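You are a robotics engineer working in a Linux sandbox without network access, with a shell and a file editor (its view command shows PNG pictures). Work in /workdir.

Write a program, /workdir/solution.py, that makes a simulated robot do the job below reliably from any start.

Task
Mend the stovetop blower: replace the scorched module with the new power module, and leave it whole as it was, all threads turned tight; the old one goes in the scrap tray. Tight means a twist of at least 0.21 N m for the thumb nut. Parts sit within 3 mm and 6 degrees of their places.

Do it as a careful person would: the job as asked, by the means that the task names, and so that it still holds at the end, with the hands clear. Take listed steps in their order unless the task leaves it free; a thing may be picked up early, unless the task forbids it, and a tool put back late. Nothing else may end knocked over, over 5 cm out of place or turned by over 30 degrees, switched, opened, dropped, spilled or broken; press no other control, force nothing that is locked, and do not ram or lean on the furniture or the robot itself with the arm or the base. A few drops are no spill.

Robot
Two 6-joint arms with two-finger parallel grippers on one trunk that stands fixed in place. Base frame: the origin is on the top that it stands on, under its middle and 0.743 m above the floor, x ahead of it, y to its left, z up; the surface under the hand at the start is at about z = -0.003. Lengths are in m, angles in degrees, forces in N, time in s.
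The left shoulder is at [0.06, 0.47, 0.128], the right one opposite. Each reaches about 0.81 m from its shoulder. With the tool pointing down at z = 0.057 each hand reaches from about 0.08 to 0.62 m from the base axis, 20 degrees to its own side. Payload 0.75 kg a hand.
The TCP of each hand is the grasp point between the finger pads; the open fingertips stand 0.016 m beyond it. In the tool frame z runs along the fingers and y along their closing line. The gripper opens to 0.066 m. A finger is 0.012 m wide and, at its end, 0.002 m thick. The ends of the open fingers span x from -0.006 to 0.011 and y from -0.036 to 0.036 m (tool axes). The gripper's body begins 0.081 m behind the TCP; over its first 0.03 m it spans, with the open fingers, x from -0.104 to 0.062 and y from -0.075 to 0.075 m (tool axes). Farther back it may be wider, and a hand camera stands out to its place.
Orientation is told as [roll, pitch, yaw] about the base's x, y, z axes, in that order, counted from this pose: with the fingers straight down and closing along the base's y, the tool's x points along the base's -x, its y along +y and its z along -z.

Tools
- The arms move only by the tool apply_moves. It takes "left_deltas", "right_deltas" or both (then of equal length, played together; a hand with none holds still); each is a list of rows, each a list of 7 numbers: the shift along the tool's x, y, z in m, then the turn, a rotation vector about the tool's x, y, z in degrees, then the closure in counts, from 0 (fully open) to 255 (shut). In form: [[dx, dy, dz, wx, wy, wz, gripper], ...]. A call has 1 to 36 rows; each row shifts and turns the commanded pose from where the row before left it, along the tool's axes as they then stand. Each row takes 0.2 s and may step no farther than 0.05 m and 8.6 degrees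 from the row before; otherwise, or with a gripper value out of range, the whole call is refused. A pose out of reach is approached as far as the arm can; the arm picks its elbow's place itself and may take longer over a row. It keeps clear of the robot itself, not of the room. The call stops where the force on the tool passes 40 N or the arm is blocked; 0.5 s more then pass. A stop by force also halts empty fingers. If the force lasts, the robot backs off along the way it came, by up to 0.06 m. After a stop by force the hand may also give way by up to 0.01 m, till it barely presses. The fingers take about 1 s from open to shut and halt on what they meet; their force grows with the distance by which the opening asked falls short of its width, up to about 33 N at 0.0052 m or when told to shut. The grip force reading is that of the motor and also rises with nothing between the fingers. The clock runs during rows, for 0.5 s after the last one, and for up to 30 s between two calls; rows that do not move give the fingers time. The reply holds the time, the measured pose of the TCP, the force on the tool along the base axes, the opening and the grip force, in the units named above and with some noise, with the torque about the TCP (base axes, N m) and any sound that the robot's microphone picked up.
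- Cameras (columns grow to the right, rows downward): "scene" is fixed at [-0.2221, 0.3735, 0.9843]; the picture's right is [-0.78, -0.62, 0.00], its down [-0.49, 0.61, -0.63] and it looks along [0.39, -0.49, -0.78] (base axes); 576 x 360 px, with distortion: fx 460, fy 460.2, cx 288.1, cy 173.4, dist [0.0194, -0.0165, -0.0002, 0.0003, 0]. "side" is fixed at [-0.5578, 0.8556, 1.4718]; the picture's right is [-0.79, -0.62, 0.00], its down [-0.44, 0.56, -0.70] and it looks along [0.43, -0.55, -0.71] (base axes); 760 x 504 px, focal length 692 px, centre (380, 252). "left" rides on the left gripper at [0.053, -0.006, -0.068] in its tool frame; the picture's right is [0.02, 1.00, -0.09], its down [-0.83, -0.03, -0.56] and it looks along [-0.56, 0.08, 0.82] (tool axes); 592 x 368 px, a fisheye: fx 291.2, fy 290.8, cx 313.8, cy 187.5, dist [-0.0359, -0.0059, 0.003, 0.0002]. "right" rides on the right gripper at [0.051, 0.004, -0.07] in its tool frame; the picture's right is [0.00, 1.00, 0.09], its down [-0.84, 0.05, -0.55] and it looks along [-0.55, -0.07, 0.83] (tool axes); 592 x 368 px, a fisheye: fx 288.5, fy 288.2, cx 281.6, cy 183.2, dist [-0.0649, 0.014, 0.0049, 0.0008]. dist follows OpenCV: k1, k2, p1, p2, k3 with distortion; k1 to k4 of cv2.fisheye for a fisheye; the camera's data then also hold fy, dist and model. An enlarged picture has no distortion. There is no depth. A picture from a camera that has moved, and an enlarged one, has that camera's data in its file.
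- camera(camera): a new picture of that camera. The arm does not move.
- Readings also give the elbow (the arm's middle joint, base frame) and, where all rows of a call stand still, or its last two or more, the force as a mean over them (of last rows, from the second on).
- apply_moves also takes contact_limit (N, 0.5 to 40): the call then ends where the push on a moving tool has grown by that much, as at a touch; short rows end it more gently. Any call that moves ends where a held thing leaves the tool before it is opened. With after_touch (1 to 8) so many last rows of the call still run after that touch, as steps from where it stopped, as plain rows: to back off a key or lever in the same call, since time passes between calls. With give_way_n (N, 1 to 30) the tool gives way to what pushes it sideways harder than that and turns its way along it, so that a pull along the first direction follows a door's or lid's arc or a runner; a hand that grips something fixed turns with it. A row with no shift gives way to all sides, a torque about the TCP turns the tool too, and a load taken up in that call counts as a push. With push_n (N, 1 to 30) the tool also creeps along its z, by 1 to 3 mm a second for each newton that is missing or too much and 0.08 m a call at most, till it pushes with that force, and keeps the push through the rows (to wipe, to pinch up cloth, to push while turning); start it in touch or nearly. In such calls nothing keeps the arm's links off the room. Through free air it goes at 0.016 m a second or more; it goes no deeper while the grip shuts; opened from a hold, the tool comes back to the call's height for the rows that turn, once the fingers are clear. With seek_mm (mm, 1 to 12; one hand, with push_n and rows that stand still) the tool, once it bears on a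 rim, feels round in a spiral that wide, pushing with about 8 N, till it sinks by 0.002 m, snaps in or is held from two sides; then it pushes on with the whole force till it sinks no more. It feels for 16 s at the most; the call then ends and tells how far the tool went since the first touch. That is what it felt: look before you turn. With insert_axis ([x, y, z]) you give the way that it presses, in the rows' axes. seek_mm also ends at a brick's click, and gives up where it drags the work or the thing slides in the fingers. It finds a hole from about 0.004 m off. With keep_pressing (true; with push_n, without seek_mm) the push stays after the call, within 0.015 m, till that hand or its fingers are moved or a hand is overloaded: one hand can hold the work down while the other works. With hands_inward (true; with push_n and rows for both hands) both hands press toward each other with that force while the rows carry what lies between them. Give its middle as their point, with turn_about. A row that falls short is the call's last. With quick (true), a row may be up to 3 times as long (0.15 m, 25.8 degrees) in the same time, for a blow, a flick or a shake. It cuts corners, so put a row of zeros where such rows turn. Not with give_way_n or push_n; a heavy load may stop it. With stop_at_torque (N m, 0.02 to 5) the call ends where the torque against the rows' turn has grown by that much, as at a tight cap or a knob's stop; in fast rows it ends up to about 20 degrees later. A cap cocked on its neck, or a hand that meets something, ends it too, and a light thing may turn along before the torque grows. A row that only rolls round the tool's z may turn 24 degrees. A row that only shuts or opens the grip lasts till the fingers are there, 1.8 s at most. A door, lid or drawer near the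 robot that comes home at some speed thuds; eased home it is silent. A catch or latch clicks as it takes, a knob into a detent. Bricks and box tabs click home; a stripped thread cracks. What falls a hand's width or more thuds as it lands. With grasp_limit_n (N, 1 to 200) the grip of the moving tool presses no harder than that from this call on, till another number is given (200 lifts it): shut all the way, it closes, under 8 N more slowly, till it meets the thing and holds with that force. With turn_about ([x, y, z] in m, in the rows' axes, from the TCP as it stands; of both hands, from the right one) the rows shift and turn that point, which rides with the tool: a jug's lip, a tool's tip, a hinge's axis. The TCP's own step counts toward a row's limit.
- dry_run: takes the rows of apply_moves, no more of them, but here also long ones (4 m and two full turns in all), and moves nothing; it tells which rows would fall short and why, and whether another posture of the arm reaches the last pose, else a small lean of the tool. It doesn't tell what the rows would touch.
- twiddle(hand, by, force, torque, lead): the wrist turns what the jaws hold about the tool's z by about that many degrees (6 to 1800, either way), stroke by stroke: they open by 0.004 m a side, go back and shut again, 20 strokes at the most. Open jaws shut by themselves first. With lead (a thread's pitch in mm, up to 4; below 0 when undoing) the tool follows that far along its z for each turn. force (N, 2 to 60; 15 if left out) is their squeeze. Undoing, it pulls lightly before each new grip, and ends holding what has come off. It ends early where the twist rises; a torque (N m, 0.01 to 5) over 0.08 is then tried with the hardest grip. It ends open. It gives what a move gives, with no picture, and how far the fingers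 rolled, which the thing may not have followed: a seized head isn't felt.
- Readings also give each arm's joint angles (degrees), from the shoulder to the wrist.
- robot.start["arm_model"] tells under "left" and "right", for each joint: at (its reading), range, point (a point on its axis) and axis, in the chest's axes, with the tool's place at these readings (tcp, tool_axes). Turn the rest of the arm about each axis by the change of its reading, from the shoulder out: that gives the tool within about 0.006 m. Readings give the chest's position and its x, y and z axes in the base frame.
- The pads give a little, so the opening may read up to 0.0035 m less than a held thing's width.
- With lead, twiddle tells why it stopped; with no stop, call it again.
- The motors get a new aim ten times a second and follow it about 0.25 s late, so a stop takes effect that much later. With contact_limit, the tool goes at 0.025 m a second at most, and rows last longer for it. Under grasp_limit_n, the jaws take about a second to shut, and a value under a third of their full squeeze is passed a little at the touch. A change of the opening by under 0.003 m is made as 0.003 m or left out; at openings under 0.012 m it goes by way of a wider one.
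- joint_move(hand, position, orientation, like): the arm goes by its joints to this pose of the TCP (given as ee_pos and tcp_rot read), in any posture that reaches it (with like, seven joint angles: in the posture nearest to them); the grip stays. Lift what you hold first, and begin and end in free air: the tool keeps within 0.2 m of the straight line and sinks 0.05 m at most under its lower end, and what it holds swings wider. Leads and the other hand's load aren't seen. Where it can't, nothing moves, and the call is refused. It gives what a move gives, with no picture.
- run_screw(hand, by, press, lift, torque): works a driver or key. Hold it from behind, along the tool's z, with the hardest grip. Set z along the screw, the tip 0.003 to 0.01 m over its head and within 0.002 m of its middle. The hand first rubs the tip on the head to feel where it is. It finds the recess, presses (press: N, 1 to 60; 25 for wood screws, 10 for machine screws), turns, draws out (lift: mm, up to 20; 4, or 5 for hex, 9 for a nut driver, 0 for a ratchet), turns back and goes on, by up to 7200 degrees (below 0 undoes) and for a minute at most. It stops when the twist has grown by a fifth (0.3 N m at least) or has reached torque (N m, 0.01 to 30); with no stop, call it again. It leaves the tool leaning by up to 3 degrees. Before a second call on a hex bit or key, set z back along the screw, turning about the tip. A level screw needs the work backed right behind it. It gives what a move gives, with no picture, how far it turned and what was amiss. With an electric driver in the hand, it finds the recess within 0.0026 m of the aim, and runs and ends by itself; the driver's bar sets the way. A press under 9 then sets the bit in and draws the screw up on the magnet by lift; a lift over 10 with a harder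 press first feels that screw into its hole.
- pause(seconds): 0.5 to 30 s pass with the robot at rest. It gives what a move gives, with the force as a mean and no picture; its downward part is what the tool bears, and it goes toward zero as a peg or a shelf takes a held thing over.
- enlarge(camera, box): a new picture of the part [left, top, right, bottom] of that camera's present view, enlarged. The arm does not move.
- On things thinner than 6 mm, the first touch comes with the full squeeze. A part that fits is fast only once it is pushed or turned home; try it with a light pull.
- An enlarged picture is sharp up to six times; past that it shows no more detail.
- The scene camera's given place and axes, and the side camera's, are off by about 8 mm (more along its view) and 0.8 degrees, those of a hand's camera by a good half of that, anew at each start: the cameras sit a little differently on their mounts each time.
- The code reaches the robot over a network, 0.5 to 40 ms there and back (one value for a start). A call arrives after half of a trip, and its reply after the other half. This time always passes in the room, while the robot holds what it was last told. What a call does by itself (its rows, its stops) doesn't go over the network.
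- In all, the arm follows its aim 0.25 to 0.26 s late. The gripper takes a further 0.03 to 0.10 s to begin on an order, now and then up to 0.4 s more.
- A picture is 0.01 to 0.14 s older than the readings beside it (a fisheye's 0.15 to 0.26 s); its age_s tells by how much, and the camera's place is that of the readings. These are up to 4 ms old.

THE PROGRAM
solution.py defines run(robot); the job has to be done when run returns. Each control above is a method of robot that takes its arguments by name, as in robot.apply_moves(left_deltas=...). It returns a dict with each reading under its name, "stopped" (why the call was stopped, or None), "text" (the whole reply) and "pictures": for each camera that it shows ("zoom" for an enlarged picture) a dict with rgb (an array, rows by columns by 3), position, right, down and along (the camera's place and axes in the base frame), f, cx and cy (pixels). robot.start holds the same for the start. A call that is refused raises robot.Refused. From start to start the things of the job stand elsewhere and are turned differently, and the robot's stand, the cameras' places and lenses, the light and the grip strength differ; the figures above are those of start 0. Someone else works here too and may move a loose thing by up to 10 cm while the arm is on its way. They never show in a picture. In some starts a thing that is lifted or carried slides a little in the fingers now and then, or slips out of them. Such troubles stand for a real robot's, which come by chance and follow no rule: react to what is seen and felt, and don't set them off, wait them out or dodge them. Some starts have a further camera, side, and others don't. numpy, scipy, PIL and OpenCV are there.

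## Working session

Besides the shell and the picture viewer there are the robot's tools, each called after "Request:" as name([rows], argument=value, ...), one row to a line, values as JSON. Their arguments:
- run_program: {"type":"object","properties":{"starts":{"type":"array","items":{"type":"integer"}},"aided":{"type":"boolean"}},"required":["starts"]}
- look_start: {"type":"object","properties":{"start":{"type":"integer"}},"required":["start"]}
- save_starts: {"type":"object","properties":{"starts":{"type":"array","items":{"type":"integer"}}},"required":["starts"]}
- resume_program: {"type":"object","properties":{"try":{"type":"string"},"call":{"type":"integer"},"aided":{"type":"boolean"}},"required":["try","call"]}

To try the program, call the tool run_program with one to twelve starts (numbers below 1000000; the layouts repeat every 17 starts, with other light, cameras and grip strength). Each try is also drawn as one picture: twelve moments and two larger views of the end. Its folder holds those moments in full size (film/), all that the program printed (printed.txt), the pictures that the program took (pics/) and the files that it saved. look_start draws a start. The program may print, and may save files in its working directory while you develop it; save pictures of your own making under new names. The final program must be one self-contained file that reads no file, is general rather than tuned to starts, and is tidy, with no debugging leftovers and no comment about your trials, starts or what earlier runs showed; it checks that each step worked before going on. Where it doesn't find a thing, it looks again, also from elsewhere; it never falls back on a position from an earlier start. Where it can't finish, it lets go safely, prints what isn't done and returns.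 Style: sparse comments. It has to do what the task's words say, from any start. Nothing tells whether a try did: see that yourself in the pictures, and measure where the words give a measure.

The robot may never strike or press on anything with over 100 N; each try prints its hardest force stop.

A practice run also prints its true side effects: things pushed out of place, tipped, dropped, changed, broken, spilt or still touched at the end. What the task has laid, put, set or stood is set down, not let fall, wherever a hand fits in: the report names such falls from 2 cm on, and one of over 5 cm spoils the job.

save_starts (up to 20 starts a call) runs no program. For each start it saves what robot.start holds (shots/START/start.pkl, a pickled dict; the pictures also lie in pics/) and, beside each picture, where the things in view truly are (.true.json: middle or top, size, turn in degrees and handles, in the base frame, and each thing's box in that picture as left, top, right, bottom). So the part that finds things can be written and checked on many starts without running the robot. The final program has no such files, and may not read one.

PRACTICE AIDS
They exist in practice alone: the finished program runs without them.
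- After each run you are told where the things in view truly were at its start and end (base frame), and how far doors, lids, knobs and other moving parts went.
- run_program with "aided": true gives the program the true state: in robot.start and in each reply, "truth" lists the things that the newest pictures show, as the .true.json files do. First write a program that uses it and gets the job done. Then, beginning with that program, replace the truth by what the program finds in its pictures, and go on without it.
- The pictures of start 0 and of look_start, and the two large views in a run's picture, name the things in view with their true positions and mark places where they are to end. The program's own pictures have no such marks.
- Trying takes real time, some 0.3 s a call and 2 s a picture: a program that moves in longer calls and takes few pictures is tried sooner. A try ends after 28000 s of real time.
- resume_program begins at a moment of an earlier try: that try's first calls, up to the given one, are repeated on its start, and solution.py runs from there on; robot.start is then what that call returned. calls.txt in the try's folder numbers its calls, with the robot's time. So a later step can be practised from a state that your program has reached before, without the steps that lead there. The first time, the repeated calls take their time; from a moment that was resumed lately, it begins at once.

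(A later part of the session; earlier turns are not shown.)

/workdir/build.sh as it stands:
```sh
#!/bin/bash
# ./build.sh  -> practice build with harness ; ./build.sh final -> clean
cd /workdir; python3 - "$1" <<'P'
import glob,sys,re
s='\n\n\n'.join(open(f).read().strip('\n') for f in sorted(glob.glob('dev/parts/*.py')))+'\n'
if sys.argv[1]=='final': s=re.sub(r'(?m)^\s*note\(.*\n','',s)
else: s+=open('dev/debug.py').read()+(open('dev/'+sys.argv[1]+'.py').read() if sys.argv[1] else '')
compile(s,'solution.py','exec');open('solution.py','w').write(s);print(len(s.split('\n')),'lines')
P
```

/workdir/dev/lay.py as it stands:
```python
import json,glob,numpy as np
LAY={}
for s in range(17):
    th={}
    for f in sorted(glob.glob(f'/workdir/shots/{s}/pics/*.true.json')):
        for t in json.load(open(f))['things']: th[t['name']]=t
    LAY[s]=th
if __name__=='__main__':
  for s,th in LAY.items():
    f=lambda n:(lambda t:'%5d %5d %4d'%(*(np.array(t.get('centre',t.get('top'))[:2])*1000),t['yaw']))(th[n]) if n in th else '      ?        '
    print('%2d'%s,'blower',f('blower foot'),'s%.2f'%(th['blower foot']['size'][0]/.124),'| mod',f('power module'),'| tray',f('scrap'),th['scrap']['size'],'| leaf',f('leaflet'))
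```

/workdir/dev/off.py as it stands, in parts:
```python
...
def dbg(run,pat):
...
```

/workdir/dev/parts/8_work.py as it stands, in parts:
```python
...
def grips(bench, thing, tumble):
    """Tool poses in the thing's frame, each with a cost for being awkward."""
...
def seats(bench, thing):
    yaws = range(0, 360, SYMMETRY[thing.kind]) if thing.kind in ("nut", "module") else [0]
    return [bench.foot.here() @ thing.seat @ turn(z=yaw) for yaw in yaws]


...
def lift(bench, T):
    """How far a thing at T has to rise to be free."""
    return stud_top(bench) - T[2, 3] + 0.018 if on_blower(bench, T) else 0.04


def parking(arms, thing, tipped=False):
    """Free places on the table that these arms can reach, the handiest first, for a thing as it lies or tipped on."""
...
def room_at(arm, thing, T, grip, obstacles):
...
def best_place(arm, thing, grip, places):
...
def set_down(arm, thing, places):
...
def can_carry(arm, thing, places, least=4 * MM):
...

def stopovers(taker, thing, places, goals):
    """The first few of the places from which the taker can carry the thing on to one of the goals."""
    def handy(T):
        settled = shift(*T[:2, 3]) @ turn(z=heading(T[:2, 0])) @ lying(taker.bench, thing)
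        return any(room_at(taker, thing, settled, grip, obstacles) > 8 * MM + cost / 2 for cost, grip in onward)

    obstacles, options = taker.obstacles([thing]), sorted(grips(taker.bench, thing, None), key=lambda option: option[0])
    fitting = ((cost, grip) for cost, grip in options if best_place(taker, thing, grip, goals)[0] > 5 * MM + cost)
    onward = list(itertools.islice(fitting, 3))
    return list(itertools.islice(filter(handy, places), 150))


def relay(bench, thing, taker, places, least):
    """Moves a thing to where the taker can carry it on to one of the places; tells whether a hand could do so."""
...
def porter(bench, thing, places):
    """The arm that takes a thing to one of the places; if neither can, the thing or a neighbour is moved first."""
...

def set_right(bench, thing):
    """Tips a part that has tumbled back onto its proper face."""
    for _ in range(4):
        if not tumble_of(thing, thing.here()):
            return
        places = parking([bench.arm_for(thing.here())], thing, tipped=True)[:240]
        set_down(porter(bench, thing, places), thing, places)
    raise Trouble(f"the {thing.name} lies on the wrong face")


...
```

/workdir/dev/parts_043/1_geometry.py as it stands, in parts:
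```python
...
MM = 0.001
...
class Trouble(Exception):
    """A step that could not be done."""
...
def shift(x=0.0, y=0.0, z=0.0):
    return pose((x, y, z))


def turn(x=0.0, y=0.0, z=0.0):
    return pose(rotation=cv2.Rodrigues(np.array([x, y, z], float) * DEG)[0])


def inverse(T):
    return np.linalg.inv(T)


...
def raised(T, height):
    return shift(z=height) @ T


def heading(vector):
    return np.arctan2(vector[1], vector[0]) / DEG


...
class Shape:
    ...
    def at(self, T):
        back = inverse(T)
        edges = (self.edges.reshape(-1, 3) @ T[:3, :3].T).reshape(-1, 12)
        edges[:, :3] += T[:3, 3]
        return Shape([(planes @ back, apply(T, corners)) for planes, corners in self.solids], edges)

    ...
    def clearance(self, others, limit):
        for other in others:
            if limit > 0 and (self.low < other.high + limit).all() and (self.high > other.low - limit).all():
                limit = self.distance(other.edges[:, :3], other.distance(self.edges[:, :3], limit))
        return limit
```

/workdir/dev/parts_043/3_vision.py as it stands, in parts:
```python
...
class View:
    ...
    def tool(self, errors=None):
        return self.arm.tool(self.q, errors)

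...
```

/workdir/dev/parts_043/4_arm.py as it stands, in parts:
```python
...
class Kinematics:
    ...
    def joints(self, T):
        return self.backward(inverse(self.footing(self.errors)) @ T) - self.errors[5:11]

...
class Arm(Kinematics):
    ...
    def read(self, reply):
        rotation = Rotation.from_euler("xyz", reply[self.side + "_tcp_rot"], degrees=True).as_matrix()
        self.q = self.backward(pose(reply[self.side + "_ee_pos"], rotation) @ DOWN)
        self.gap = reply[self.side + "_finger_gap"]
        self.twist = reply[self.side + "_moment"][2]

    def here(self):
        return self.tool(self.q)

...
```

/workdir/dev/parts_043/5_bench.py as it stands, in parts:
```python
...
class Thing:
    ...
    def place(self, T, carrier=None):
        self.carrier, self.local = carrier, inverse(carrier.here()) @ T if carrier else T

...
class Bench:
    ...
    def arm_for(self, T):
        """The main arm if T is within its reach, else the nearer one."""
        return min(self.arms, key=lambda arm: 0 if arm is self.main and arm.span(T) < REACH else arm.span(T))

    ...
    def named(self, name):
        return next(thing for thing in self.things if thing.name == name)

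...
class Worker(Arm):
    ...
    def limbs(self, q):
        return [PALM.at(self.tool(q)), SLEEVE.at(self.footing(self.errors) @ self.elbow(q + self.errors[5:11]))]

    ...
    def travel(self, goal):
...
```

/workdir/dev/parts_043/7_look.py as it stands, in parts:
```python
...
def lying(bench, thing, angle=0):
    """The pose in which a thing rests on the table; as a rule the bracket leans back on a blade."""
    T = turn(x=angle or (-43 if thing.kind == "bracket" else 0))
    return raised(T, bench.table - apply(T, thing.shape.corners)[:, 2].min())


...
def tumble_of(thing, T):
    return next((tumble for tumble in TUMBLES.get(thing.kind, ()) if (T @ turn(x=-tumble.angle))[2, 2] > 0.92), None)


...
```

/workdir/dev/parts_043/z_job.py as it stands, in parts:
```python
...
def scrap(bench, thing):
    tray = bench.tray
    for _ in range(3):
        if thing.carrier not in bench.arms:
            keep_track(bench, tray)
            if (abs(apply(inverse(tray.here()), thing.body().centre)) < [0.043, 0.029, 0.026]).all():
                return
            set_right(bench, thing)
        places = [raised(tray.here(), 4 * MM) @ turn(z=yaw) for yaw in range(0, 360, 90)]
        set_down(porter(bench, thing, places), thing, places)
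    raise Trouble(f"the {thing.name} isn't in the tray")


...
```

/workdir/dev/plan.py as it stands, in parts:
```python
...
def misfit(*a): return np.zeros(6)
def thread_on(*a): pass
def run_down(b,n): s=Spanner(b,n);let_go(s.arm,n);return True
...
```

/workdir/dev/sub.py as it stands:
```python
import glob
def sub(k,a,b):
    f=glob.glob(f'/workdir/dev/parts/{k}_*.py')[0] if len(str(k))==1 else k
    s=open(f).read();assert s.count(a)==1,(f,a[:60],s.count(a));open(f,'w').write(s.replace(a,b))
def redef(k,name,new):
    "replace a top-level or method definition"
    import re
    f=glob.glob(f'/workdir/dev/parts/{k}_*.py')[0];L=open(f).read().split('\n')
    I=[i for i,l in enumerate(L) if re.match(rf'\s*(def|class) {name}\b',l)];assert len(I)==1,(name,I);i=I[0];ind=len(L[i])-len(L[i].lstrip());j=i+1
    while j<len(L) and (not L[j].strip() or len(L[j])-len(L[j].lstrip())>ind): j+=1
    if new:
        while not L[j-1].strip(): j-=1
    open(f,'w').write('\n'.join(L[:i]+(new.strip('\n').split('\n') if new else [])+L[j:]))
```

```bash
cd /workdir/dev; python3 - <<'E'
from sub import *
redef(8,'stopovers','''def stopovers(taker, thing, tumble, places, goals, least):
    """Some of the places from which the taker can carry the thing on to a goal, once it has settled there."""
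    def handy(T):
        settled = shift(*T[:2, 3]) @ turn(z=heading(T[:2, 0])) @ rest
        return any(room_at(taker, thing, settled, grip, obstacles) > max(8 * MM, least + cost) for cost, grip in onward)

    obstacles, rest = taker.obstacles([thing]), lying(taker.bench, thing, tumble.angle if tumble else 0)
    fitting = ((cost, grip) for cost, grip in grips(taker.bench, thing, tumble)
               if best_place(taker, thing, grip, goals)[0] > max(6 * MM, least + cost))
    onward = list(itertools.islice(fitting, 2))
    return list(itertools.islice(filter(handy, places), 150))
''')
redef(8,'relay','''def relay(bench, thing, taker, goals, least):
    """Moves a thing to where the taker can carry it on to a goal; tells whether a hand could do so."""
    for giver in (taker.partner, taker):
        stops = stopovers(taker, thing, tumble_of(thing, thing.here()), parking([giver, taker], thing), goals, least)
        if can_carry(giver, thing, stops, least):
            set_down(giver, thing, stops)
            return True
    return False
''')
redef(8,'set_right','''def set_right(bench, thing, goals):
    """Tips a part that has tumbled back onto its proper face, if possible where it is handy for its goals."""
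    for _ in range(4):
        if not tumble_of(thing, thing.here()):
            return
        arm = bench.arm_for(thing.here())
        places = parking([arm], thing, tipped=True)
        stops = stopovers(bench.arm_for(goals[0]), thing, None, places, goals, 4 * MM)
        places = stops if can_carry(arm, thing, stops) else places[:240]
        set_down(porter(bench, thing, places), thing, places)
    raise Trouble(f"the {thing.name} lies on the wrong face")
''')
sub('z','''            set_right(bench, thing)
        places = [raised(tray.here(), 4 * MM) @ turn(z=yaw) for yaw in range(0, 360, 90)]
''','''        places = [raised(tray.here(), 4 * MM) @ turn(z=yaw) for yaw in range(0, 360, 90)]
        set_right(bench, thing, places)
''')
sub('z',"        set_right(bench, thing)\n","        set_right(bench, thing, seats(bench, thing))\n")
s=open('plan.py').read()
s=s.replace("def thread_on(*a): pass","def thread_on(a,t,g): a.q=a.joints(raised(g,.007)@inverse(t.local))")
open('plan.py','w').write(s)
E
(timeout 570 python3 plan4.py 3 6 0 1 2 4 5 7 2>&1 | cut -c1-200 > /tmp/a.txt &  timeout 570 python3 plan4.py 12 15 8 9 10 11 13 14 16 2>&1 | cut -c1-200 > /tmp/b.txt; wait); cat /tmp/a.txt /tmp/b.txt > /tmp/c.txt; wc -l /tmp/c.txt; grep -v "ok$" /tmp/c.txt; grep "bracket -90" /tmp/c.txt
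```

```text
174 /tmp/c.txt
   LIMIT [ 70.  47.  36.   3.  73. 173.]
7 sink 180 [23. 32.] 2  FAIL the hand can't get at the heat sink ['set_right', 'set_down', 'pick', 'pick', 'approach']
3 bracket -90 [27. 29.] 3 Lmot:15/90@27>23 Lmot:15@23>39 ok
6 bracket -90 [17.  7.] 2 Lmot:15/90@41>35 Lmot:15@35>49 ok
0 bracket -90 [ 1. 20.] 2 Lmot:15/90@27>23 Lmot:15@23>40 ok
1 bracket -90 [ 10. -13.] 1 Rmot:15/90@34>33 Rmot:15@33>41 ok
2 bracket -90 [  1. -16.] 1 Rmot:15/90@31>29 Rmot:15@29>42 ok
4 bracket -90 [ 34. -27.] 1 Rmot:15/90@34>29 Rmot:9@29>42 ok
5 bracket -90 [-2. 13.] 2 Lmot:15/90@34>23 Lmot:10@23>30 ok
7 bracket -90 [ 5. 15.] 2 Lmot:15/90@31>25 Lmot:8@25>31 ok
12 bracket -90 [ 29. -15.] 1 Rmot:15/90@38>35 Rmot:15@35>34 ok
15 bracket -90 [  8. -13.] 1 Rmot:15/90@33>28 Rmot:15@28>47 ok
8 bracket -90 [ 11. -24.] 1 Rmot:15/90@23>29 Rmot:15@29>47 ok
9 bracket -90 [  6. -20.] 1 Rmot:15/90@26>29 Rmot:9@29>46 ok
10 bracket -90 [ 7. 20.] 1 Lmot:15/90@27>23 Lmot:15@23>37 ok
11 bracket -90 [ 22. -23.] 2 Rmot:15/90@29>34 Rmot:15@34>34 ok
```

```bash
cd /workdir; rm -rf runs/043_start156/pics; ./build.sh inject; du -sh .
```

```text
2172 lines
1.6G	.
```

Request:
run_program(starts=[500,501,502,503,504,505,506,507,508,509,510,513], aided=true)

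```text
start 500: the program ran to its end; ended at 2143 s after 1086 calls; force stops 0; side effects: none; picture: runs/044_start500/film.png
truly, at the start (base frame, m): blower foot middle [0.199, 0.185, 0.067], turned -107.0 degrees; power module middle [0.172, -0.008, -0.003], turned -82.0 degrees; copper plate middle [0.199, 0.185, 0.082], turned -107.0 degrees; heat sink middle [0.199, 0.185, 0.105], turned -107.0 degrees; motor bracket middle [0.187, 0.188, 0.142], turned -107.0 degrees; propeller middle [0.159, 0.197, 0.148], turned -107.0 degrees; thumb nut middle [0.213, 0.231, 0.14], turned 102.0 degrees; thumb nut middle [0.185, 0.138, 0.138], turned -107.0 degrees; scorched module middle [0.199, 0.185, 0.073], turned -107.0 degrees; scrap top [0.223, -0.11, -0.005], turned 130.0 degrees; leaflet middle [0.398, 0.236, 0.123], turned -94.0 degrees
truly, at the end (base frame, m): blower foot middle [0.208, 0.182, 0.067], turned -115.0 degrees; power module middle [0.209, 0.183, 0.073], turned 155.0 degrees; copper plate middle [0.208, 0.183, 0.082], turned 65.0 degrees; heat sink middle [0.209, 0.182, 0.105], turned -115.0 degrees; motor bracket middle [0.197, 0.187, 0.142], turned -115.0 degrees; propeller middle [0.171, 0.199, 0.148], turned -115.0 degrees; thumb nut middle [0.229, 0.226, 0.138], turned -147.0 degrees; thumb nut middle [0.187, 0.138, 0.138], turned -63.0 degrees; scorched module middle [0.224, -0.111, 0.001], turned -50.0 degrees; scrap top [0.223, -0.11, -0.005], turned 130.0 degrees; leaflet middle [0.398, 0.236, 0.123], turned -94.0 degrees
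inject 400 copper plate [258. 341.  92.]
Mishap: injected
The blower is mended, and the scorched module is in the scrap tray.
1086 calls 2173 s

start 501: the program ran to its end; ended at 3296 s after 1701 calls; force stops 0; side effects: none; picture: runs/044_start501/film.png
truly, at the start (base frame, m): blower foot middle [0.132, 0.002, 0.068], turned -72.0 degrees; power module middle [0.04, -0.147, -0.004], turned -155.0 degrees; copper plate middle [0.132, 0.002, 0.084], turned -72.0 degrees; heat sink middle [0.132, 0.002, 0.107], turned -72.0 degrees; motor bracket middle [0.12, -0.002, 0.145], turned -72.0 degrees; propeller middle [0.092, -0.012, 0.15], turned -72.0 degrees; thumb nut middle [0.117, 0.049, 0.141], turned 54.0 degrees; thumb nut middle [0.148, -0.046, 0.142], turned 105.0 degrees; scorched module middle [0.132, 0.002, 0.074], turned -72.0 degrees; scrap top [0.22, -0.119, -0.006], turned 24.0 degrees; scrap tray middle [0.22, -0.119, 0.002], turned 24.0 degrees; leaflet middle [0.363, 0.297, 0.133], turned -78.0 degrees
truly, at the end (base frame, m): blower foot middle [0.117, -0.02, 0.068], turned -50.0 degrees; power module middle [0.117, -0.02, 0.074], turned -140.0 degrees; copper plate middle [0.118, -0.021, 0.084], turned -50.0 degrees; heat sink middle [0.118, -0.02, 0.107], turned -50.0 degrees; motor bracket middle [0.108, -0.029, 0.145], turned -50.0 degrees; propeller middle [0.085, -0.048, 0.15], turned -50.0 degrees; thumb nut middle [0.086, 0.018, 0.141], turned 179.0 degrees; thumb nut middle [0.149, -0.059, 0.141], turned 33.0 degrees; scorched module middle [0.22, -0.119, 0.0], turned 114.0 degrees; scrap top [0.22, -0.119, -0.006], turned 24.0 degrees; leaflet middle [0.363, 0.297, 0.133], turned -78.0 degrees
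Mishap: stopped in row 28 (right hand): the held thing left the tool; the commanded pose is now the measured one
inject 664 power module [ 77. -87. 142.]
Mishap: injected
The blower is mended, and the scorched module is in the scrap tray.
1701 calls 3335 s

start 502: the program ran to its end; ended at 2728 s after 1407 calls; force stops 0; side effects: none; picture: runs/044_start502/film.png
truly, at the start (base frame, m): blower foot middle [0.136, -0.013, 0.077], turned -100.0 degrees; power module middle [0.043, -0.113, 0.002], turned -159.0 degrees; copper plate middle [0.136, -0.013, 0.093], turned -100.0 degrees; heat sink middle [0.136, -0.013, 0.117], turned -100.0 degrees; motor bracket middle [0.123, -0.01, 0.157], turned -100.0 degrees; propeller middle [0.093, -0.005, 0.163], turned -100.0 degrees; thumb nut middle [0.146, 0.038, 0.155], turned -116.0 degrees; thumb nut middle [0.127, -0.064, 0.153], turned -100.0 degrees; scorched module middle [0.136, -0.013, 0.083], turned -100.0 degrees; scrap top [0.222, -0.257, 0.0], turned -89.0 degrees; scrap tray middle [0.222, -0.257, 0.008], turned -89.0 degrees; leaflet middle [0.326, 0.369, 0.12], turned -76.0 degrees
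truly, at the end (base frame, m): blower foot middle [0.129, -0.01, 0.077], turned -108.0 degrees; power module middle [0.129, -0.011, 0.083], turned -18.0 degrees; copper plate middle [0.129, -0.011, 0.094], turned -108.0 degrees; heat sink middle [0.129, -0.01, 0.118], turned -108.0 degrees; motor bracket middle [0.117, -0.005, 0.158], turned -109.0 degrees; propeller middle [0.088, 0.005, 0.164], turned -109.0 degrees; thumb nut middle [0.145, 0.039, 0.152], turned 98.0 degrees; thumb nut middle [0.113, -0.06, 0.156], turned -152.0 degrees; scorched module middle [0.219, -0.258, 0.006], turned -179.0 degrees; scrap top [0.222, -0.257, 0.0], turned -89.0 degrees; leaflet middle [0.326, 0.369, 0.12], turned -76.0 degrees; scrap tray middle [0.222, -0.257, 0.008], turned -89.0 degrees
inject 195 first nut [ 223. -119.  200.]
Mishap: injected
inject 587 motor bracket [  61. -244.   44.]
Mishap: injected
inject 672 second nut [128. -66. 173.]
Mishap: injected
The blower is mended, and the scorched module is in the scrap tray.
1407 calls 2586 s

start 503: the program ran to its end; ended at 1929 s after 906 calls; force stops 0; side effects: none; picture: runs/044_start503/film.png
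truly, at the start (base frame, m): blower foot middle [0.131, 0.097, 0.071], turned -32.0 degrees; power module middle [0.106, -0.274, 0.004], turned 159.0 degrees; heat sink middle [0.131, 0.097, 0.107], turned -32.0 degrees; motor bracket middle [0.125, 0.087, 0.142], turned -32.0 degrees; propeller middle [0.11, 0.063, 0.147], turned -32.0 degrees; thumb nut middle [0.092, 0.122, 0.14], turned 25.0 degrees; thumb nut middle [0.17, 0.072, 0.14], turned -42.0 degrees; scorched module middle [0.131, 0.097, 0.076], turned -32.0 degrees; scrap top [0.254, -0.13, 0.002], turned 128.0 degrees; leaflet middle [0.421, 0.205, 0.123], turned -103.0 degrees
truly, at the end (base frame, m): blower foot middle [0.129, 0.085, 0.071], turned -49.0 degrees; power module middle [0.128, 0.085, 0.076], turned 41.0 degrees; copper plate middle [0.129, 0.084, 0.085], turned -48.0 degrees; heat sink middle [0.128, 0.084, 0.107], turned -49.0 degrees; motor bracket middle [0.119, 0.077, 0.142], turned -49.0 degrees; propeller middle [0.098, 0.058, 0.147], turned -49.0 degrees; thumb nut middle [0.098, 0.119, 0.139], turned -59.0 degrees; thumb nut middle [0.159, 0.05, 0.139], turned -3.0 degrees; scorched module middle [0.247, -0.136, 0.008], turned 38.0 degrees; scrap top [0.254, -0.13, 0.002], turned 128.0 degrees; leaflet middle [0.421, 0.205, 0.123], turned -103.0 degrees; scrap tray middle [0.254, -0.13, 0.01], turned 128.0 degrees
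inject 174 first nut [120. 239. 180.]
Mishap: injected
Mishap: stopped in row 12 (left hand): the held thing left the tool; the commanded pose is now the measured one
inject 492 heat sink [219. 177. 166.]
Mishap: injected
Mishap: stopped in row 8 (left hand): the held thing left the tool; the commanded pose is now the measured one
The blower is mended, and the scorched module is in the scrap tray.
906 calls 1853 s

start 504: the program ran to its end; ended at 2870 s after 1324 calls; force stops 0; side effects: none; picture: runs/044_start504/film.png
truly, at the start (base frame, m): blower foot middle [0.154, -0.141, 0.067], turned -108.0 degrees; power module middle [0.111, 0.012, 0.0], turned 51.0 degrees; copper plate middle [0.154, -0.141, 0.081], turned -108.0 degrees; heat sink middle [0.154, -0.141, 0.102], turned -108.0 degrees; motor bracket middle [0.143, -0.137, 0.138], turned -108.0 degrees; propeller middle [0.117, -0.129, 0.143], turned -108.0 degrees; thumb nut middle [0.169, -0.097, 0.136], turned 8.0 degrees; thumb nut middle [0.14, -0.185, 0.134], turned -108.0 degrees; scorched module middle [0.154, -0.141, 0.072], turned -108.0 degrees; scrap top [0.023, -0.307, -0.002], turned -163.0 degrees; leaflet middle [0.46, 0.161, 0.135], turned -97.0 degrees
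truly, at the end (base frame, m): blower foot middle [0.156, -0.134, 0.067], turned -118.0 degrees; power module middle [0.155, -0.134, 0.072], turned 61.0 degrees; copper plate middle [0.155, -0.133, 0.081], turned -119.0 degrees; heat sink middle [0.155, -0.133, 0.102], turned -119.0 degrees; motor bracket middle [0.145, -0.128, 0.138], turned -118.0 degrees; propeller middle [0.12, -0.115, 0.143], turned -118.0 degrees; thumb nut middle [0.178, -0.093, 0.134], turned 145.0 degrees; thumb nut middle [0.134, -0.174, 0.135], turned -114.0 degrees; scorched module middle [0.017, -0.309, 0.003], turned -73.0 degrees; scrap top [0.023, -0.307, -0.002], turned -163.0 degrees; leaflet middle [0.46, 0.161, 0.135], turned -97.0 degrees; scrap tray middle [0.023, -0.307, 0.006], turned -163.0 degrees
inject 246 heat sink [ 153. -140.  153.]
Mishap: injected
inject 408 heat sink [  22. -140.  163.]
Mishap: injected
inject 725 first nut [ 259. -161.   29.]
Mishap: injected
Mishap: the first nut can't be found
Mishap: the first nut can't be found
The blower is mended, and the scorched module is in the scrap tray.
1324 calls 2673 s

start 505: the program ran to its end; ended at 1680 s after 817 calls; force stops 0; side effects: none; picture: runs/044_start505/film.png
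truly, at the start (base frame, m): blower foot middle [0.092, -0.126, 0.072], turned -137.0 degrees; power module middle [0.207, -0.093, 0.004], turned -137.0 degrees; copper plate middle [0.092, -0.126, 0.087], turned -137.0 degrees; heat sink middle [0.092, -0.126, 0.108], turned -137.0 degrees; motor bracket middle [0.084, -0.117, 0.144], turned -137.0 degrees; propeller middle [0.065, -0.097, 0.15], turned -137.0 degrees; thumb nut middle [0.126, -0.094, 0.141], turned -137.0 degrees; thumb nut middle [0.058, -0.159, 0.141], turned 100.0 degrees; scorched module middle [0.092, -0.126, 0.077], turned -137.0 degrees; scrap top [0.237, -0.335, 0.003], turned -92.0 degrees; leaflet middle [0.39, 0.294, 0.133], turned -91.0 degrees; scrap tray middle [0.237, -0.335, 0.011], turned -92.0 degrees
truly, at the end (base frame, m): blower foot middle [0.092, -0.129, 0.072], turned -139.0 degrees; power module middle [0.093, -0.129, 0.077], turned -49.0 degrees; copper plate middle [0.093, -0.129, 0.087], turned -139.0 degrees; heat sink middle [0.093, -0.129, 0.108], turned -139.0 degrees; motor bracket middle [0.085, -0.12, 0.144], turned -139.0 degrees; propeller middle [0.067, -0.099, 0.15], turned -139.0 degrees; thumb nut middle [0.128, -0.098, 0.141], turned -113.0 degrees; thumb nut middle [0.057, -0.16, 0.141], turned 19.0 degrees; scorched module middle [0.231, -0.337, 0.008], turned -2.0 degrees; scrap top [0.237, -0.335, 0.003], turned -92.0 degrees; leaflet middle [0.39, 0.294, 0.133], turned -91.0 degrees; scrap tray middle [0.237, -0.335, 0.011], turned -92.0 degrees
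inject 302 copper plate [  41. -264.   72.]
Mishap: injected
The blower is mended, and the scorched module is in the scrap tray.
817 calls 1705 s

start 506: the program ran to its end; ended at 2387 s after 1249 calls; force stops 0; side effects: none; picture: runs/044_start506/film.png
truly, at the start (base frame, m): blower foot middle [0.171, 0.098, 0.075], turned -125.0 degrees; power module middle [0.202, -0.031, 0.0], turned -21.0 degrees; copper plate middle [0.171, 0.098, 0.091], turned -125.0 degrees; heat sink middle [0.171, 0.098, 0.115], turned -125.0 degrees; motor bracket middle [0.159, 0.106, 0.155], turned -125.0 degrees; propeller middle [0.134, 0.123, 0.161], turned -125.0 degrees; thumb nut middle [0.2, 0.14, 0.152], turned 164.0 degrees; thumb nut middle [0.141, 0.055, 0.152], turned -6.0 degrees; scorched module middle [0.171, 0.098, 0.081], turned -125.0 degrees; scrap top [0.204, -0.233, -0.002], turned -91.0 degrees; leaflet middle [0.339, 0.446, 0.12], turned -83.0 degrees; scrap tray middle [0.204, -0.233, 0.006], turned -91.0 degrees
truly, at the end (base frame, m): blower foot middle [0.166, 0.097, 0.075], turned -132.0 degrees; power module middle [0.166, 0.097, 0.081], turned -42.0 degrees; copper plate middle [0.165, 0.098, 0.091], turned -132.0 degrees; heat sink middle [0.165, 0.098, 0.115], turned -132.0 degrees; motor bracket middle [0.155, 0.107, 0.155], turned -132.0 degrees; propeller middle [0.133, 0.127, 0.161], turned -132.0 degrees; thumb nut middle [0.2, 0.136, 0.151], turned 128.0 degrees; thumb nut middle [0.131, 0.059, 0.151], turned 36.0 degrees; scorched module middle [0.204, -0.235, 0.004], turned 179.0 degrees; scrap top [0.204, -0.233, -0.002], turned -91.0 degrees; leaflet middle [0.339, 0.446, 0.12], turned -83.0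 degrees; scrap tray middle [0.204, -0.233, 0.006], turned -91.0 degrees
inject 140 first nut [298. 139.   5.]
Mishap: injected
inject 367 power module [195. -33.  36.]
Mishap: injected
Mishap: the heat sink doesn't go onto the studs
The blower is mended, and the scorched module is in the scrap tray.
1249 calls 2464 s

start 507: the program ran to its end; ended at 2191 s after 1073 calls; force stops 0; side effects: none; picture: runs/044_start507/film.png
truly, at the start (base frame, m): blower foot middle [0.083, 0.171, 0.07], turned -122.0 degrees; power module middle [0.204, -0.013, 0.003], turned -113.0 degrees; copper plate middle [0.083, 0.171, 0.085], turned -122.0 degrees; heat sink middle [0.083, 0.171, 0.107], turned -122.0 degrees; motor bracket middle [0.073, 0.177, 0.143], turned -122.0 degrees; propeller middle [0.049, 0.192, 0.148], turned -122.0 degrees; thumb nut middle [0.108, 0.21, 0.139], turned -122.0 degrees; thumb nut middle [0.059, 0.131, 0.141], turned -42.0 degrees; scrap top [0.158, -0.248, 0.001], turned -89.0 degrees; leaflet middle [0.382, 0.276, 0.14], turned -96.0 degrees; scrap tray middle [0.158, -0.248, 0.009], turned -89.0 degrees
truly, at the end (base frame, m): blower foot middle [0.102, 0.17, 0.07], turned -137.0 degrees; power module middle [0.102, 0.17, 0.076], turned 44.0 degrees; heat sink middle [0.102, 0.171, 0.107], turned -137.0 degrees; motor bracket middle [0.094, 0.18, 0.143], turned -137.0 degrees; propeller middle [0.075, 0.2, 0.148], turned -137.0 degrees; thumb nut middle [0.136, 0.202, 0.139], turned 130.0 degrees; thumb nut middle [0.068, 0.138, 0.139], turned 73.0 degrees; scorched module middle [0.155, -0.252, 0.007], turned 91.0 degrees; scrap top [0.158, -0.248, 0.001], turned -89.0 degrees; leaflet middle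 [0.382, 0.276, 0.14], turned -96.0 degrees; scrap tray middle [0.158, -0.248, 0.009], turned -89.0 degrees
inject 215 second nut [ -0. 282.  35.]
Mishap: injected
inject 241 motor bracket [ 75. 173. 169.]
Mishap: injected
inject 435 heat sink [157.  80.  33.]
Mishap: injected
The blower is mended, and the scorched module is in the scrap tray.
1073 calls 2270 s

start 508: the program ran to its end; ended at 4276 s after 1561 calls; force stops 1, the hardest at 116 N; side effects: none; picture: runs/044_start508/film.png
truly, at the start (base frame, m): blower foot middle [0.163, -0.01, 0.07], turned -66.0 degrees; power module middle [0.177, 0.148, 0.003], turned 120.0 degrees; copper plate middle [0.163, -0.01, 0.084], turned -66.0 degrees; heat sink middle [0.163, -0.01, 0.105], turned -66.0 degrees; motor bracket middle [0.152, -0.015, 0.141], turned -66.0 degrees; propeller middle [0.127, -0.026, 0.146], turned -66.0 degrees; thumb nut middle [0.145, 0.033, 0.137], turned -66.0 degrees; thumb nut middle [0.182, -0.052, 0.139], turned 33.0 degrees; scrap top [0.196, -0.244, 0.001], turned -96.0 degrees; leaflet middle [0.394, 0.283, 0.129], turned -91.0 degrees; scrap tray middle [0.196, -0.244, 0.009], turned -96.0 degrees
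truly, at the end (base frame, m): blower foot middle [0.157, -0.012, 0.07], turned -67.0 degrees; power module middle [0.157, -0.011, 0.075], turned 23.0 degrees; copper plate middle [0.157, -0.012, 0.084], turned -67.0 degrees; heat sink middle [0.156, -0.012, 0.105], turned -67.0 degrees; motor bracket middle [0.078, -0.088, 0.015], turned -165.0 degrees; propeller middle [0.113, -0.091, 0.031], turned -120.0 degrees; thumb nut middle [0.097, -0.201, 0.004], turned -11.0 degrees; thumb nut middle [0.054, -0.244, 0.004], turned 38.0 degrees; scorched module middle [0.195, -0.246, 0.007], turned 175.0 degrees; scrap top [0.196, -0.244, 0.001], turned -96.0 degrees; leaflet middle [0.394, 0.283, 0.129], turned -91.0 degrees; scrap tray middle [0.196, -0.244, 0.009], turned -96.0 degrees
inject 194 first nut [ 101. -199.  231.]
Mishap: injected
Mishap: stopped in row 1 (right hand): the force on the tool passed its limit at 116 N (the readings are from after the stop); the commanded pose is now the measured one
Mishap: the motor bracket can't be found
Mishap: the copper plate doesn't go onto the studs
inject 802 heat sink [ 298. -122.   43.]
Mishap: injected
Mishap: the motor bracket can't be found
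Mishap: the motor bracket can't be found
Mishap: the motor bracket doesn't stay in place
Mishap: the hand can't get at the motor bracket
Mishap: the motor bracket can't be found
Mishap: the motor bracket can't be found
Mishap: the motor bracket can't be found
Not done: put the motor bracket on; put the second nut on; put the first nut on; tighten the nuts; clear the left hand; clear the right hand.
1561 calls 4085 s

start 509: the program ran to its end; ended at 2171 s after 1081 calls; force stops 0; side effects: none; picture: runs/044_start509/film.png
truly, at the start (base frame, m): blower foot middle [0.161, 0.017, 0.072], turned -108.0 degrees; power module middle [0.199, 0.189, 0.005], turned -54.0 degrees; copper plate middle [0.161, 0.017, 0.087], turned -108.0 degrees; heat sink middle [0.161, 0.017, 0.109], turned -108.0 degrees; motor bracket middle [0.149, 0.02, 0.145], turned -107.0 degrees; propeller middle [0.122, 0.029, 0.15], turned -107.0 degrees; thumb nut middle [0.175, 0.061, 0.142], turned -11.0 degrees; thumb nut middle [0.147, -0.028, 0.141], turned -108.0 degrees; scorched module middle [0.161, 0.017, 0.078], turned -108.0 degrees; scrap top [0.09, -0.226, 0.003], turned -23.0 degrees; leaflet middle [0.446, 0.29, 0.139], turned -86.0 degrees; scrap tray middle [0.09, -0.226, 0.011], turned -23.0 degrees
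truly, at the end (base frame, m): blower foot middle [0.166, 0.021, 0.072], turned -107.0 degrees; power module middle [0.166, 0.021, 0.078], turned 163.0 degrees; copper plate middle [0.167, 0.022, 0.087], turned 73.0 degrees; heat sink middle [0.166, 0.021, 0.109], turned -107.0 degrees; motor bracket middle [0.155, 0.024, 0.145], turned -107.0 degrees; propeller middle [0.128, 0.032, 0.15], turned -107.0 degrees; thumb nut middle [0.18, 0.066, 0.141], turned -67.0 degrees; thumb nut middle [0.153, -0.024, 0.141], turned -65.0 degrees; scorched module middle [0.087, -0.226, 0.008], turned -113.0 degrees; scrap top [0.09, -0.226, 0.003], turned -23.0 degrees; leaflet middle [0.446, 0.29, 0.139], turned -86.0 degrees; scrap tray middle [0.09, -0.226, 0.011], turned -23.0 degrees
inject 303 scorched module [160.  15. 117.]
Mishap: injected
inject 376 copper plate [299. 159.  68.]
Mishap: injected
The blower is mended, and the scorched module is in the scrap tray.
1081 calls 2277 s

start 510: the program ran to its end; ended at 1007 s after 392 calls; force stops 0; side effects: sf burnt was dropped, not set down; picture: runs/044_start510/film.png
truly, at the start (base frame, m): blower foot middle [0.129, 0.068, 0.077], turned -10.0 degrees; power module middle [0.099, -0.051, 0.003], turned -172.0 degrees; copper plate middle [0.129, 0.068, 0.093], turned -10.0 degrees; heat sink middle [0.129, 0.068, 0.117], turned -10.0 degrees; motor bracket middle [0.126, 0.055, 0.156], turned -10.0 degrees; propeller middle [0.121, 0.025, 0.162], turned -10.0 degrees; thumb nut middle [0.078, 0.077, 0.152], turned -10.0 degrees; thumb nut middle [0.179, 0.059, 0.153], turned 65.0 degrees; scorched module middle [0.129, 0.068, 0.083], turned -10.0 degrees; scrap top [0.069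, -0.234, 0.0], turned 6.0 degrees; leaflet middle [0.449, 0.2, 0.136], turned -81.0 degrees
truly, at the end (base frame, m): blower foot middle [0.129, 0.066, 0.077], turned -13.0 degrees; power module middle [0.099, -0.051, 0.003], turned -172.0 degrees; copper plate middle [0.232, 0.057, 0.001], turned -93.0 degrees; heat sink middle [0.263, 0.15, 0.016], turned 135.0 degrees; motor bracket middle [0.023, 0.21, 0.031], turned 59.0 degrees; propeller middle [0.039, 0.2, 0.055], turned 59.0 degrees; thumb nut middle [0.142, 0.209, 0.004], turned 10.0 degrees; thumb nut middle [0.22, 0.269, 0.004], turned -72.0 degrees; scorched module middle [0.301, 0.014, 0.003], turned -5.0 degrees; scrap top [0.069, -0.234, 0.0], turned 6.0 degrees; leaflet middle [0.449, 0.2, 0.136], turned -81.0 degrees; scrap tray middle [0.069, -0.234, 0.009], turned 6.0 degrees
inject 251 heat sink [128.  61. 133.]
Mishap: injected
inject 299 copper plate [225. 115. 181.]
Mishap: injected
inject 349 scorched module [298.   2. 116.]
Mishap: injected
Mishap: the hand doesn't fit where it has to go
Mishap: the hand doesn't fit where it has to go
Mishap: the hand doesn't fit where it has to go
Mishap: the hand doesn't fit where it has to go
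Mishap: the hand doesn't fit where it has to go
Mishap: the hand doesn't fit where it has to go
Not done: scrap the scorched module; put the power module on; put the copper plate on; put the heat sink on; put the motor bracket on; put the second nut on; put the first nut on; tighten the nuts; clear the left hand; clear the right hand.
392 calls 984 s

start 513: the program ran to its end; ended at 2308 s after 1117 calls; force stops 0; side effects: none; picture: runs/044_start513/film.png
truly, at the start (base frame, m): blower foot middle [0.248, 0.117, 0.078], turned -110.0 degrees; power module middle [0.112, 0.013, 0.0], turned 177.0 degrees; copper plate middle [0.248, 0.117, 0.095], turned -110.0 degrees; heat sink middle [0.248, 0.117, 0.119], turned -110.0 degrees; motor bracket middle [0.235, 0.122, 0.161], turned -110.0 degrees; propeller middle [0.205, 0.133, 0.167], turned -110.0 degrees; thumb nut middle [0.266, 0.168, 0.157], turned 0.0 degrees; thumb nut middle [0.229, 0.067, 0.156], turned -110.0 degrees; scorched module middle [0.248, 0.117, 0.084], turned -110.0 degrees; scrap top [0.051, -0.173, -0.002], turned -88.0 degrees; leaflet middle [0.466, 0.385, 0.132], turned -84.0 degrees
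truly, at the end (base frame, m): blower foot middle [0.245, 0.113, 0.078], turned -115.0 degrees; power module middle [0.245, 0.113, 0.084], turned 65.0 degrees; copper plate middle [0.245, 0.114, 0.095], turned -116.0 degrees; heat sink middle [0.245, 0.114, 0.119], turned -116.0 degrees; motor bracket middle [0.232, 0.119, 0.161], turned -116.0 degrees; propeller middle [0.204, 0.133, 0.167], turned -116.0 degrees; thumb nut middle [0.268, 0.162, 0.156], turned 178.0 degrees; thumb nut middle [0.222, 0.065, 0.156], turned -153.0 degrees; scorched module middle [0.051, -0.175, 0.004], turned 92.0 degrees; scrap top [0.051, -0.173, -0.002], turned -88.0 degrees; leaflet middle [0.466, 0.385, 0.132], turned -84.0 degrees
inject 543 motor bracket [279. 321.  61.]
Mishap: injected
The blower is mended, and the scorched module is in the scrap tray.
1117 calls 2247 s
```

```bash
cd /workdir; rm -rf runs/044*/pics; for s in 500 501 503 505 507 509 513; do rm -f runs/044_start$s/dbg/*.pkl; done; du -sh .; n=$(grep -n "116 N" runs/044_start508/log.txt | head -1 | cut -d: -f1); sed -n "$((n-32)),$((n+8))p" runs/044_start508/log.txt | cut -c1-190
```

```text
3.7G	.
240   moved [-0.1 0.2 -0.2 -2.6 0.2 -0.0] [0.9 -0.3 -0.0] [0.0 0.0 0.0 0.8 0.0 0.0] [-0.3 21.3 5.6 -4.2 1.2 -0.7]
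241   moved [0.2 0.1 -0.4 1.3 0.3 -0.3] [-0.6 0.2 0.1] [0.0 0.0 0.0 0.8 0.0 0.0] [-0.1 21.4 5.2 -1.3 1.6 -1.0]
242   moved [-0.8 0.2 0.2 1.8 -0.1 0.1] [-0.1 -0.0 -0.3] [0.0 1.2 0.0 0.0 0.0 0.0] [-0.9 1.8 5.4 0.5 1.5 -0.8]
243   moved [0.0 -2.0 -0.9 -0.5 -1.1 0.4] [0.4 0.6 2.0] [0.0 0.6 0.0 0.0 0.0 0.0] [-0.9 -0.3 4.5 -0.0 0.4 -0.5]
244   moved [0.2 -1.8 1.0 -0.0 -1.8 -0.6] [-0.1 0.2 0.9] [0.0 0.3 0.0 0.0 0.0 0.0] [-0.6 0.1 5.4 -0.1 -1.4 -1.1]
247 look blower 0.61 [-0.7 0.6 0.1 0.2 0.1 0.1]
248 look second nut 0.69 [0.2 0.5 0.5 -0.3 -0.9 0.0]
249   moved [-0.5 1.5 -0.0 1.1 0.7 -0.1] [-0.0 -0.2 -1.2] [0.0 -0.7 0.0 0.0 0.0 0.0] [0.1 23.7 3.8 -0.8 0.5 0.9]
250 look blower 0.62 [0.1 0.1 -0.2 0.0 -0.0 -0.0]
251 look second nut 0.68 [-0.1 -0.2 -0.2 -0.4 0.2 -0.0]
251 pull True 3.66 0.21
252   moved [0.6 1.0 0.3 -0.4 -0.1 -1.5] [-0.3 0.1 -0.9] [0.0 -0.4 -3.0 -0.0 3.4 0.0] [0.8 22.6 10.0 -1.2 -1.4 -0.5]
253 look second nut 0.59 [0.3 -0.2 0.2 -0.0 0.1 -0.0]
254   moved [3.7 0.1 2.3 -1.3 0.2 5.3] [-1.1 -1.6 -1.0] [0.0 9.5 12.9 -0.3 -22.0 0.4] [2.7 -2.9 -1.0 -1.1 2.6 3.3]
255 look second nut 0.61 [0.1 -0.4 -1.0 -0.2 -0.2 0.0]
256   moved [1.4 4.3 -0.3 -1.1 0.3 2.0] [-0.3 -0.7 -1.6] [-0.3 3.2 1.6 0.2 -5.0 -0.5] [1.7 1.6 -3.1 -3.3 2.8 5.4]
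257   moved [-1.4 -3.4 3.4 2.8 -4.1 -2.8] [-0.1 -0.4 0.1] [0.0 0.7 0.0 0.0 0.0 0.0] [0.3 -6.1 0.3 -0.5 -1.4 2.6]
257 touch 2.78 -0.44
258   moved [-1.1 -5.2 0.0 0.0 -0.7 -0.9] [0.4 1.2 2.0] [0.0 0.7 0.0 0.0 0.0 0.0] [-0.8 -8.0 0.4 -0.5 -2.1 1.7]
258 touch 0.81 -1.25
261   moved [1.7 0.7 0.7 -0.8 -1.0 1.5] [-0.5 -0.2 -0.6] [0.0 -5.7 -3.3 0.1 9.0 -0.0] [1.9 14.3 8.5 -1.0 -2.4 3.0]
262 look second nut 0.64 [-0.6 0.1 0.8 0.2 0.2 -2.9]
262 ===== take_off motor bracket 693 700
263 grip motor bracket 15.00
265   moved [-0.3 0.8 0.5 0.9 -2.3 -2.2] [0.1 0.7 -0.9] [-0.0 -1.7 11.0 0.0 -9.3 0.0] [-0.1 23.9 -1.0 -1.1 0.1 1.3]
266 look blower 0.61 [-0.0 -0.2 -0.2 -0.1 0.1 -0.1]
267   moved [0.2 2.8 -4.0 0.4 4.2 -2.4] [-0.2 0.3 -0.2] [-0.1 -0.8 8.1 0.0 -8.3 0.2] [-0.6 25.9 -5.4 -0.4 5.8 -1.9]
268   moved [0.4 0.5 5.1 0.2 -6.4 0.3] [-0.3 0.3 -3.0] [0.0 0.7 0.0 0.0 0.0 0.0] [-0.3 2.3 -0.4 -0.2 -0.6 -1.7]
269   moved [-0.1 -0.0 -0.3 -0.4 0.2 0.1] [0.2 0.0 0.2] [0.0 0.2 0.0 0.0 0.0 0.0] [-0.3 2.7 -0.7 -0.6 -0.4 -1.6]
270 closed motor bracket -2.02 [-0.4 0.2 -1.4 -0.1 0.1 0.2]
271   moved [0.6 1.1 -6.4 -0.2 1.6 1.8] [-0.0 1.8 2.4] [0.0 -0.1 -3.4 -0.0 3.5 0.0] [0.1 27.5 5.0 -0.4 -0.1 0.1]
272 look motor bracket 0.53 [0.5 0.3 0.2 -0.1 0.5 -0.0]
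274 !! stopped in row 1 (right hand): the force on the tool passed its limit at 116 N (the readings are from after the stop); the commanded pose is now the measured one ['heard: pop, thud', 
275 AGAIN stopped in row 1 (right hand): the force on the tool passed its limit at 116 N (the readings are from after the stop); the commanded pose is now the measured one
276   moved [1.1 2.4 -1.0 -1.7 -1.9 -2.6] [0.1 1.7 -0.8] [-5.3 2.1 -15.3 7.1 20.0 -17.0] [2.0 0.8 8.2 -3.9 -3.5 0.8]
278   moved [0.8 1.9 -4.9 1.2 1.4 -0.1] [-0.7 1.0 1.3] [-1.9 3.1 -3.5 0.4 -1.8 -42.4] [1.2 2.2 4.2 -1.4 4.4 2.3]
280   moved [-0.8 -1.2 4.1 0.3 0.0 -1.5] [0.5 -0.8 -1.1] [2.2 0.8 -1.1 -0.1 1.1 29.0] [-0.8 0.6 9.6 1.0 -1.8 -1.0]
282   moved [-0.9 -0.7 1.9 -2.7 -0.2 -1.1] [1.4 -1.0 -0.6] [-5.1 -2.7 12.0 0.0 -9.5 -38.9] [0.4 18.9 -1.5 -1.1 3.8 1.3]
283 confirm motor bracket 0.37 [112.9 -98.1 3.8]
283 truth False motor bracket [78.0 -88.0 15.0] [111.0 36.0 54.0] mine [77.9 -122.2 45.2] [0.0 -6.8 7.3]
284   moved [-1.3 0.4 1.0 1.4 -4.6 -3.1] [0.5 1.2 -0.8] [-0.6 0.1 -0.3 0.3 0.0 0.1] [-0.3 1.2 9.2 -0.2 -0.5 -3.1]
```

```bash
cd /workdir; grep "116 N" runs/044_start508/log.txt | head -1; sed -n '272,276p' runs/044_start508/calls.txt; cat dev/pv.py; cd dev; cat > t13.py <<'E'
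from off import *
import off
for name,J,x in dbg('044_start508','0272_look'):
    b=J.bench;v,n,T=x;t=b.named(n);arm=t.carrier;t.place(T,arm)
    t2=t.carrier,t.local
    t.carrier,t.local=b.foot,t.seat;P=parking([arm],t);t.carrier,t.local=t2
    room,G=best_place(arm,t,inverse(t.local),P);print(room,G[:3,3],arm.side,arm.errors.round(3))
    def follow(path,free=True):
        ob=arm.obstacles();last=arm.q
        for k,q in enumerate(path):
            B=t.shape.at(arm.tool(q)@t.local)
            print(k,q.round(),(arm.tool(q)[:3,3]*1e3).round(),[round(B.clearance([o],.05)*1e3) for o in ob[:3]],round(B.clearance(ob[3:],.05)*1e3),[round(l.clearance(ob,.05)*1e3) for l in arm.limbs(q)])
    arm.follow=follow
    arm.travel(raised(G,lift(b,G))@inverse(t.local))
E
python3 t13.py
```

```text
274 !! stopped in row 1 (right hand): the force on the tool passed its limit at 116 N (the readings are from after the stop); the commanded pose is now the measured one ['heard: pop, thud', 'stopped in row 1 (right hand): the force on the tool passed its limit at 116 N (the readings are from after the stop); the commanded pose is now the measured one']
272 715.0 s enlarge
273 720.1 s apply_moves
274 721.0 s apply_moves
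275 721.8 s joint_move
276 725.4 s apply_moves
exec(open('off.py').read())
from lay import LAY
def draw(bench,txt='',extra=(),k=500):
    im=np.full((int(.72*k),int(1.15*k),3),255,'u1')
    def P(c): return (np.c_[.575*k-c[:,1]*k,.62*k-c[:,0]*k]).astype('i4')
    for col,bs in (((0,0,0),bench.bodies()),((255,0,0),extra)):
      for b in bs:
        for _,c in b.solids: cv2.polylines(im,[cv2.convexHull(P(c))],True,col)
    cv2.putText(im,txt,(int(k*.9),20),0,.6,(0,0,255));return im
def true_leaf(k):
    t=LAY[k%17]['leaflet'];w,d,h=[1e3*v for v in t['size'][:3]] if len(t['size'])>2 else [1e3*t['size'][0],1e3*t['size'][1],280]
    return Shape.build([block((-w/2,w/2),(-d/2,d/2),(0,5))]).at(tpose(t))
0.015 [ 0.06       -0.12        0.00527798] right [ 0.003 -0.003 -0.001 -0.207  0.271 -1.355 -0.748 -0.099  5.454 -0.943  0.3   -0.     0.002  0.     0.603  0.106  0.109]
0 [  80.   23.   67.   -5.   92. -125.] [154. -12. 187.] [50, 50, 50] 5 [50, 50]
1 [  80.   23.   66.   -5.   92. -125.] [154. -12. 190.] [50, 50, 50] 6 [50, 50]
2 [  80.   23.   65.   -5.   94. -125.] [154. -12. 197.] [50, 50, 50] 8 [50, 50]
3 [  80.   23.   64.   -5.   94. -125.] [154. -12. 200.] [50, 50, 50] 10 [50, 50]
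4 [  80.   23.   65.   -6.   94. -124.] [153. -13. 200.] [50, 50, 50] 10 [50, 50]
5 [  81.   22.   66.   -6.   93. -120.] [149. -15. 201.] [50, 50, 50] 11 [50, 50]
6 [  82.   20.   68.   -7.   92. -113.] [144. -18. 203.] [50, 50, 50] 14 [50, 50]
7 [  83.   18.   71.   -8.   90. -103.] [137. -23. 205.] [50, 50, 50] 19 [50, 50]
8 [ 84.  16.  74.  -9.  88. -92.] [128. -30. 207.] [50, 50, 50] 23 [50, 50]
9 [ 86.  13.  78. -10.  86. -78.] [119. -38. 209.] [50, 50, 50] 28 [46, 50]
10 [ 88.  10.  82. -11.  84. -64.] [109. -47. 210.] [44, 50, 50] 34 [36, 50]
11 [ 90.   6.  87. -13.  81. -48.] [100. -58. 211.] [38, 50, 50] 40 [33, 50]
12 [ 92.   3.  91. -14.  78. -33.] [ 90. -69. 211.] [39, 50, 50] 45 [33, 50]
13 [ 94.  -0.  96. -16.  76. -17.] [ 82. -81. 211.] [46, 50, 50] 50 [47, 50]
14 [ 95.  -4. 100. -17.  73.  -3.] [ 74. -92. 209.] [50, 50, 50] 50 [50, 50]
15 [ 97.  -6. 104. -18.  71.  10.] [  68. -103.  207.] [44, 50, 50] 50 [50, 50]
16 [ 98.  -9. 107. -19.  69.  22.] [  63. -113.  205.] [45, 50, 50] 50 [50, 50]
17 [100. -11. 110. -20.  67.  31.] [  59. -120.  203.] [50, 50, 50] 50 [50, 50]
18 [100. -12. 112. -21.  66.  38.] [  56. -126.  202.] [50, 50, 50] 50 [50, 50]
19 [101. -13. 113. -21.  65.  43.] [  55. -130.  200.] [50, 50, 50] 50 [50, 50]
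20 [101. -14. 113. -21.  65.  44.] [  54. -131.  200.] [50, 50, 50] 50 [50, 50]
21 [101. -14. 114. -22.  65.  44.] [  54. -131.  199.] [50, 50, 50] 50 [50, 50]
22 [101. -14. 114. -22.  64.  45.] [  54. -131.  196.] [50, 50, 50] 50 [50, 50]
23 [102. -14. 116. -23.  62.  46.] [  54. -131.  191.] [50, 50, 50] 50 [50, 50]
24 [102. -14. 117. -24.  60.  47.] [  54. -131.  185.] [50, 50, 50] 50 [50, 50]
25 [103. -14. 120. -26.  58.  49.] [  54. -131.  177.] [50, 50, 50] 50 [50, 50]
26 [103. -14. 122. -28.  55.  52.] [  54. -131.  167.] [48, 50, 50] 50 [50, 50]
27 [104. -14. 124. -31.  52.  55.] [  55. -131.  157.] [42, 50, 50] 50 [50, 50]
28 [105. -14. 127. -34.  49.  59.] [  54. -131.  146.] [39, 50, 50] 50 [50, 50]
29 [106. -13. 129. -38.  46.  63.] [  55. -130.  135.] [37, 50, 50] 50 [50, 50]
30 [106. -13. 132. -43.  43.  68.] [  54. -131.  123.] [36, 50, 50] 50 [50, 50]
31 [107. -11. 134. -48.  40.  75.] [  55. -130.  112.] [34, 50, 50] 50 [50, 50]
32 [108. -10. 136. -53.  38.  81.] [  55. -131.  102.] [32, 50, 50] 50 [50, 50]
33 [109.  -9. 138. -59.  36.  87.] [  55. -131.   93.] [32, 50, 50] 50 [50, 50]
34 [109.  -8. 139. -64.  36.  93.] [  55. -131.   85.] [32, 50, 50] 43 [50, 50]
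35 [110.  -7. 140. -69.  35.  98.] [  55. -131.   78.] [29, 50, 50] 36 [50, 50]
36 [110.  -6. 141. -72.  34. 102.] [  55. -131.   73.] [30, 50, 50] 32 [50, 50]
37 [110.  -6. 142. -74.  34. 104.] [  54. -131.   70.] [29, 50, 50] 31 [50, 50]
38 [110.  -5. 142. -75.  34. 105.] [  54. -131.   69.] [28, 50, 50] 29 [50, 50]
```

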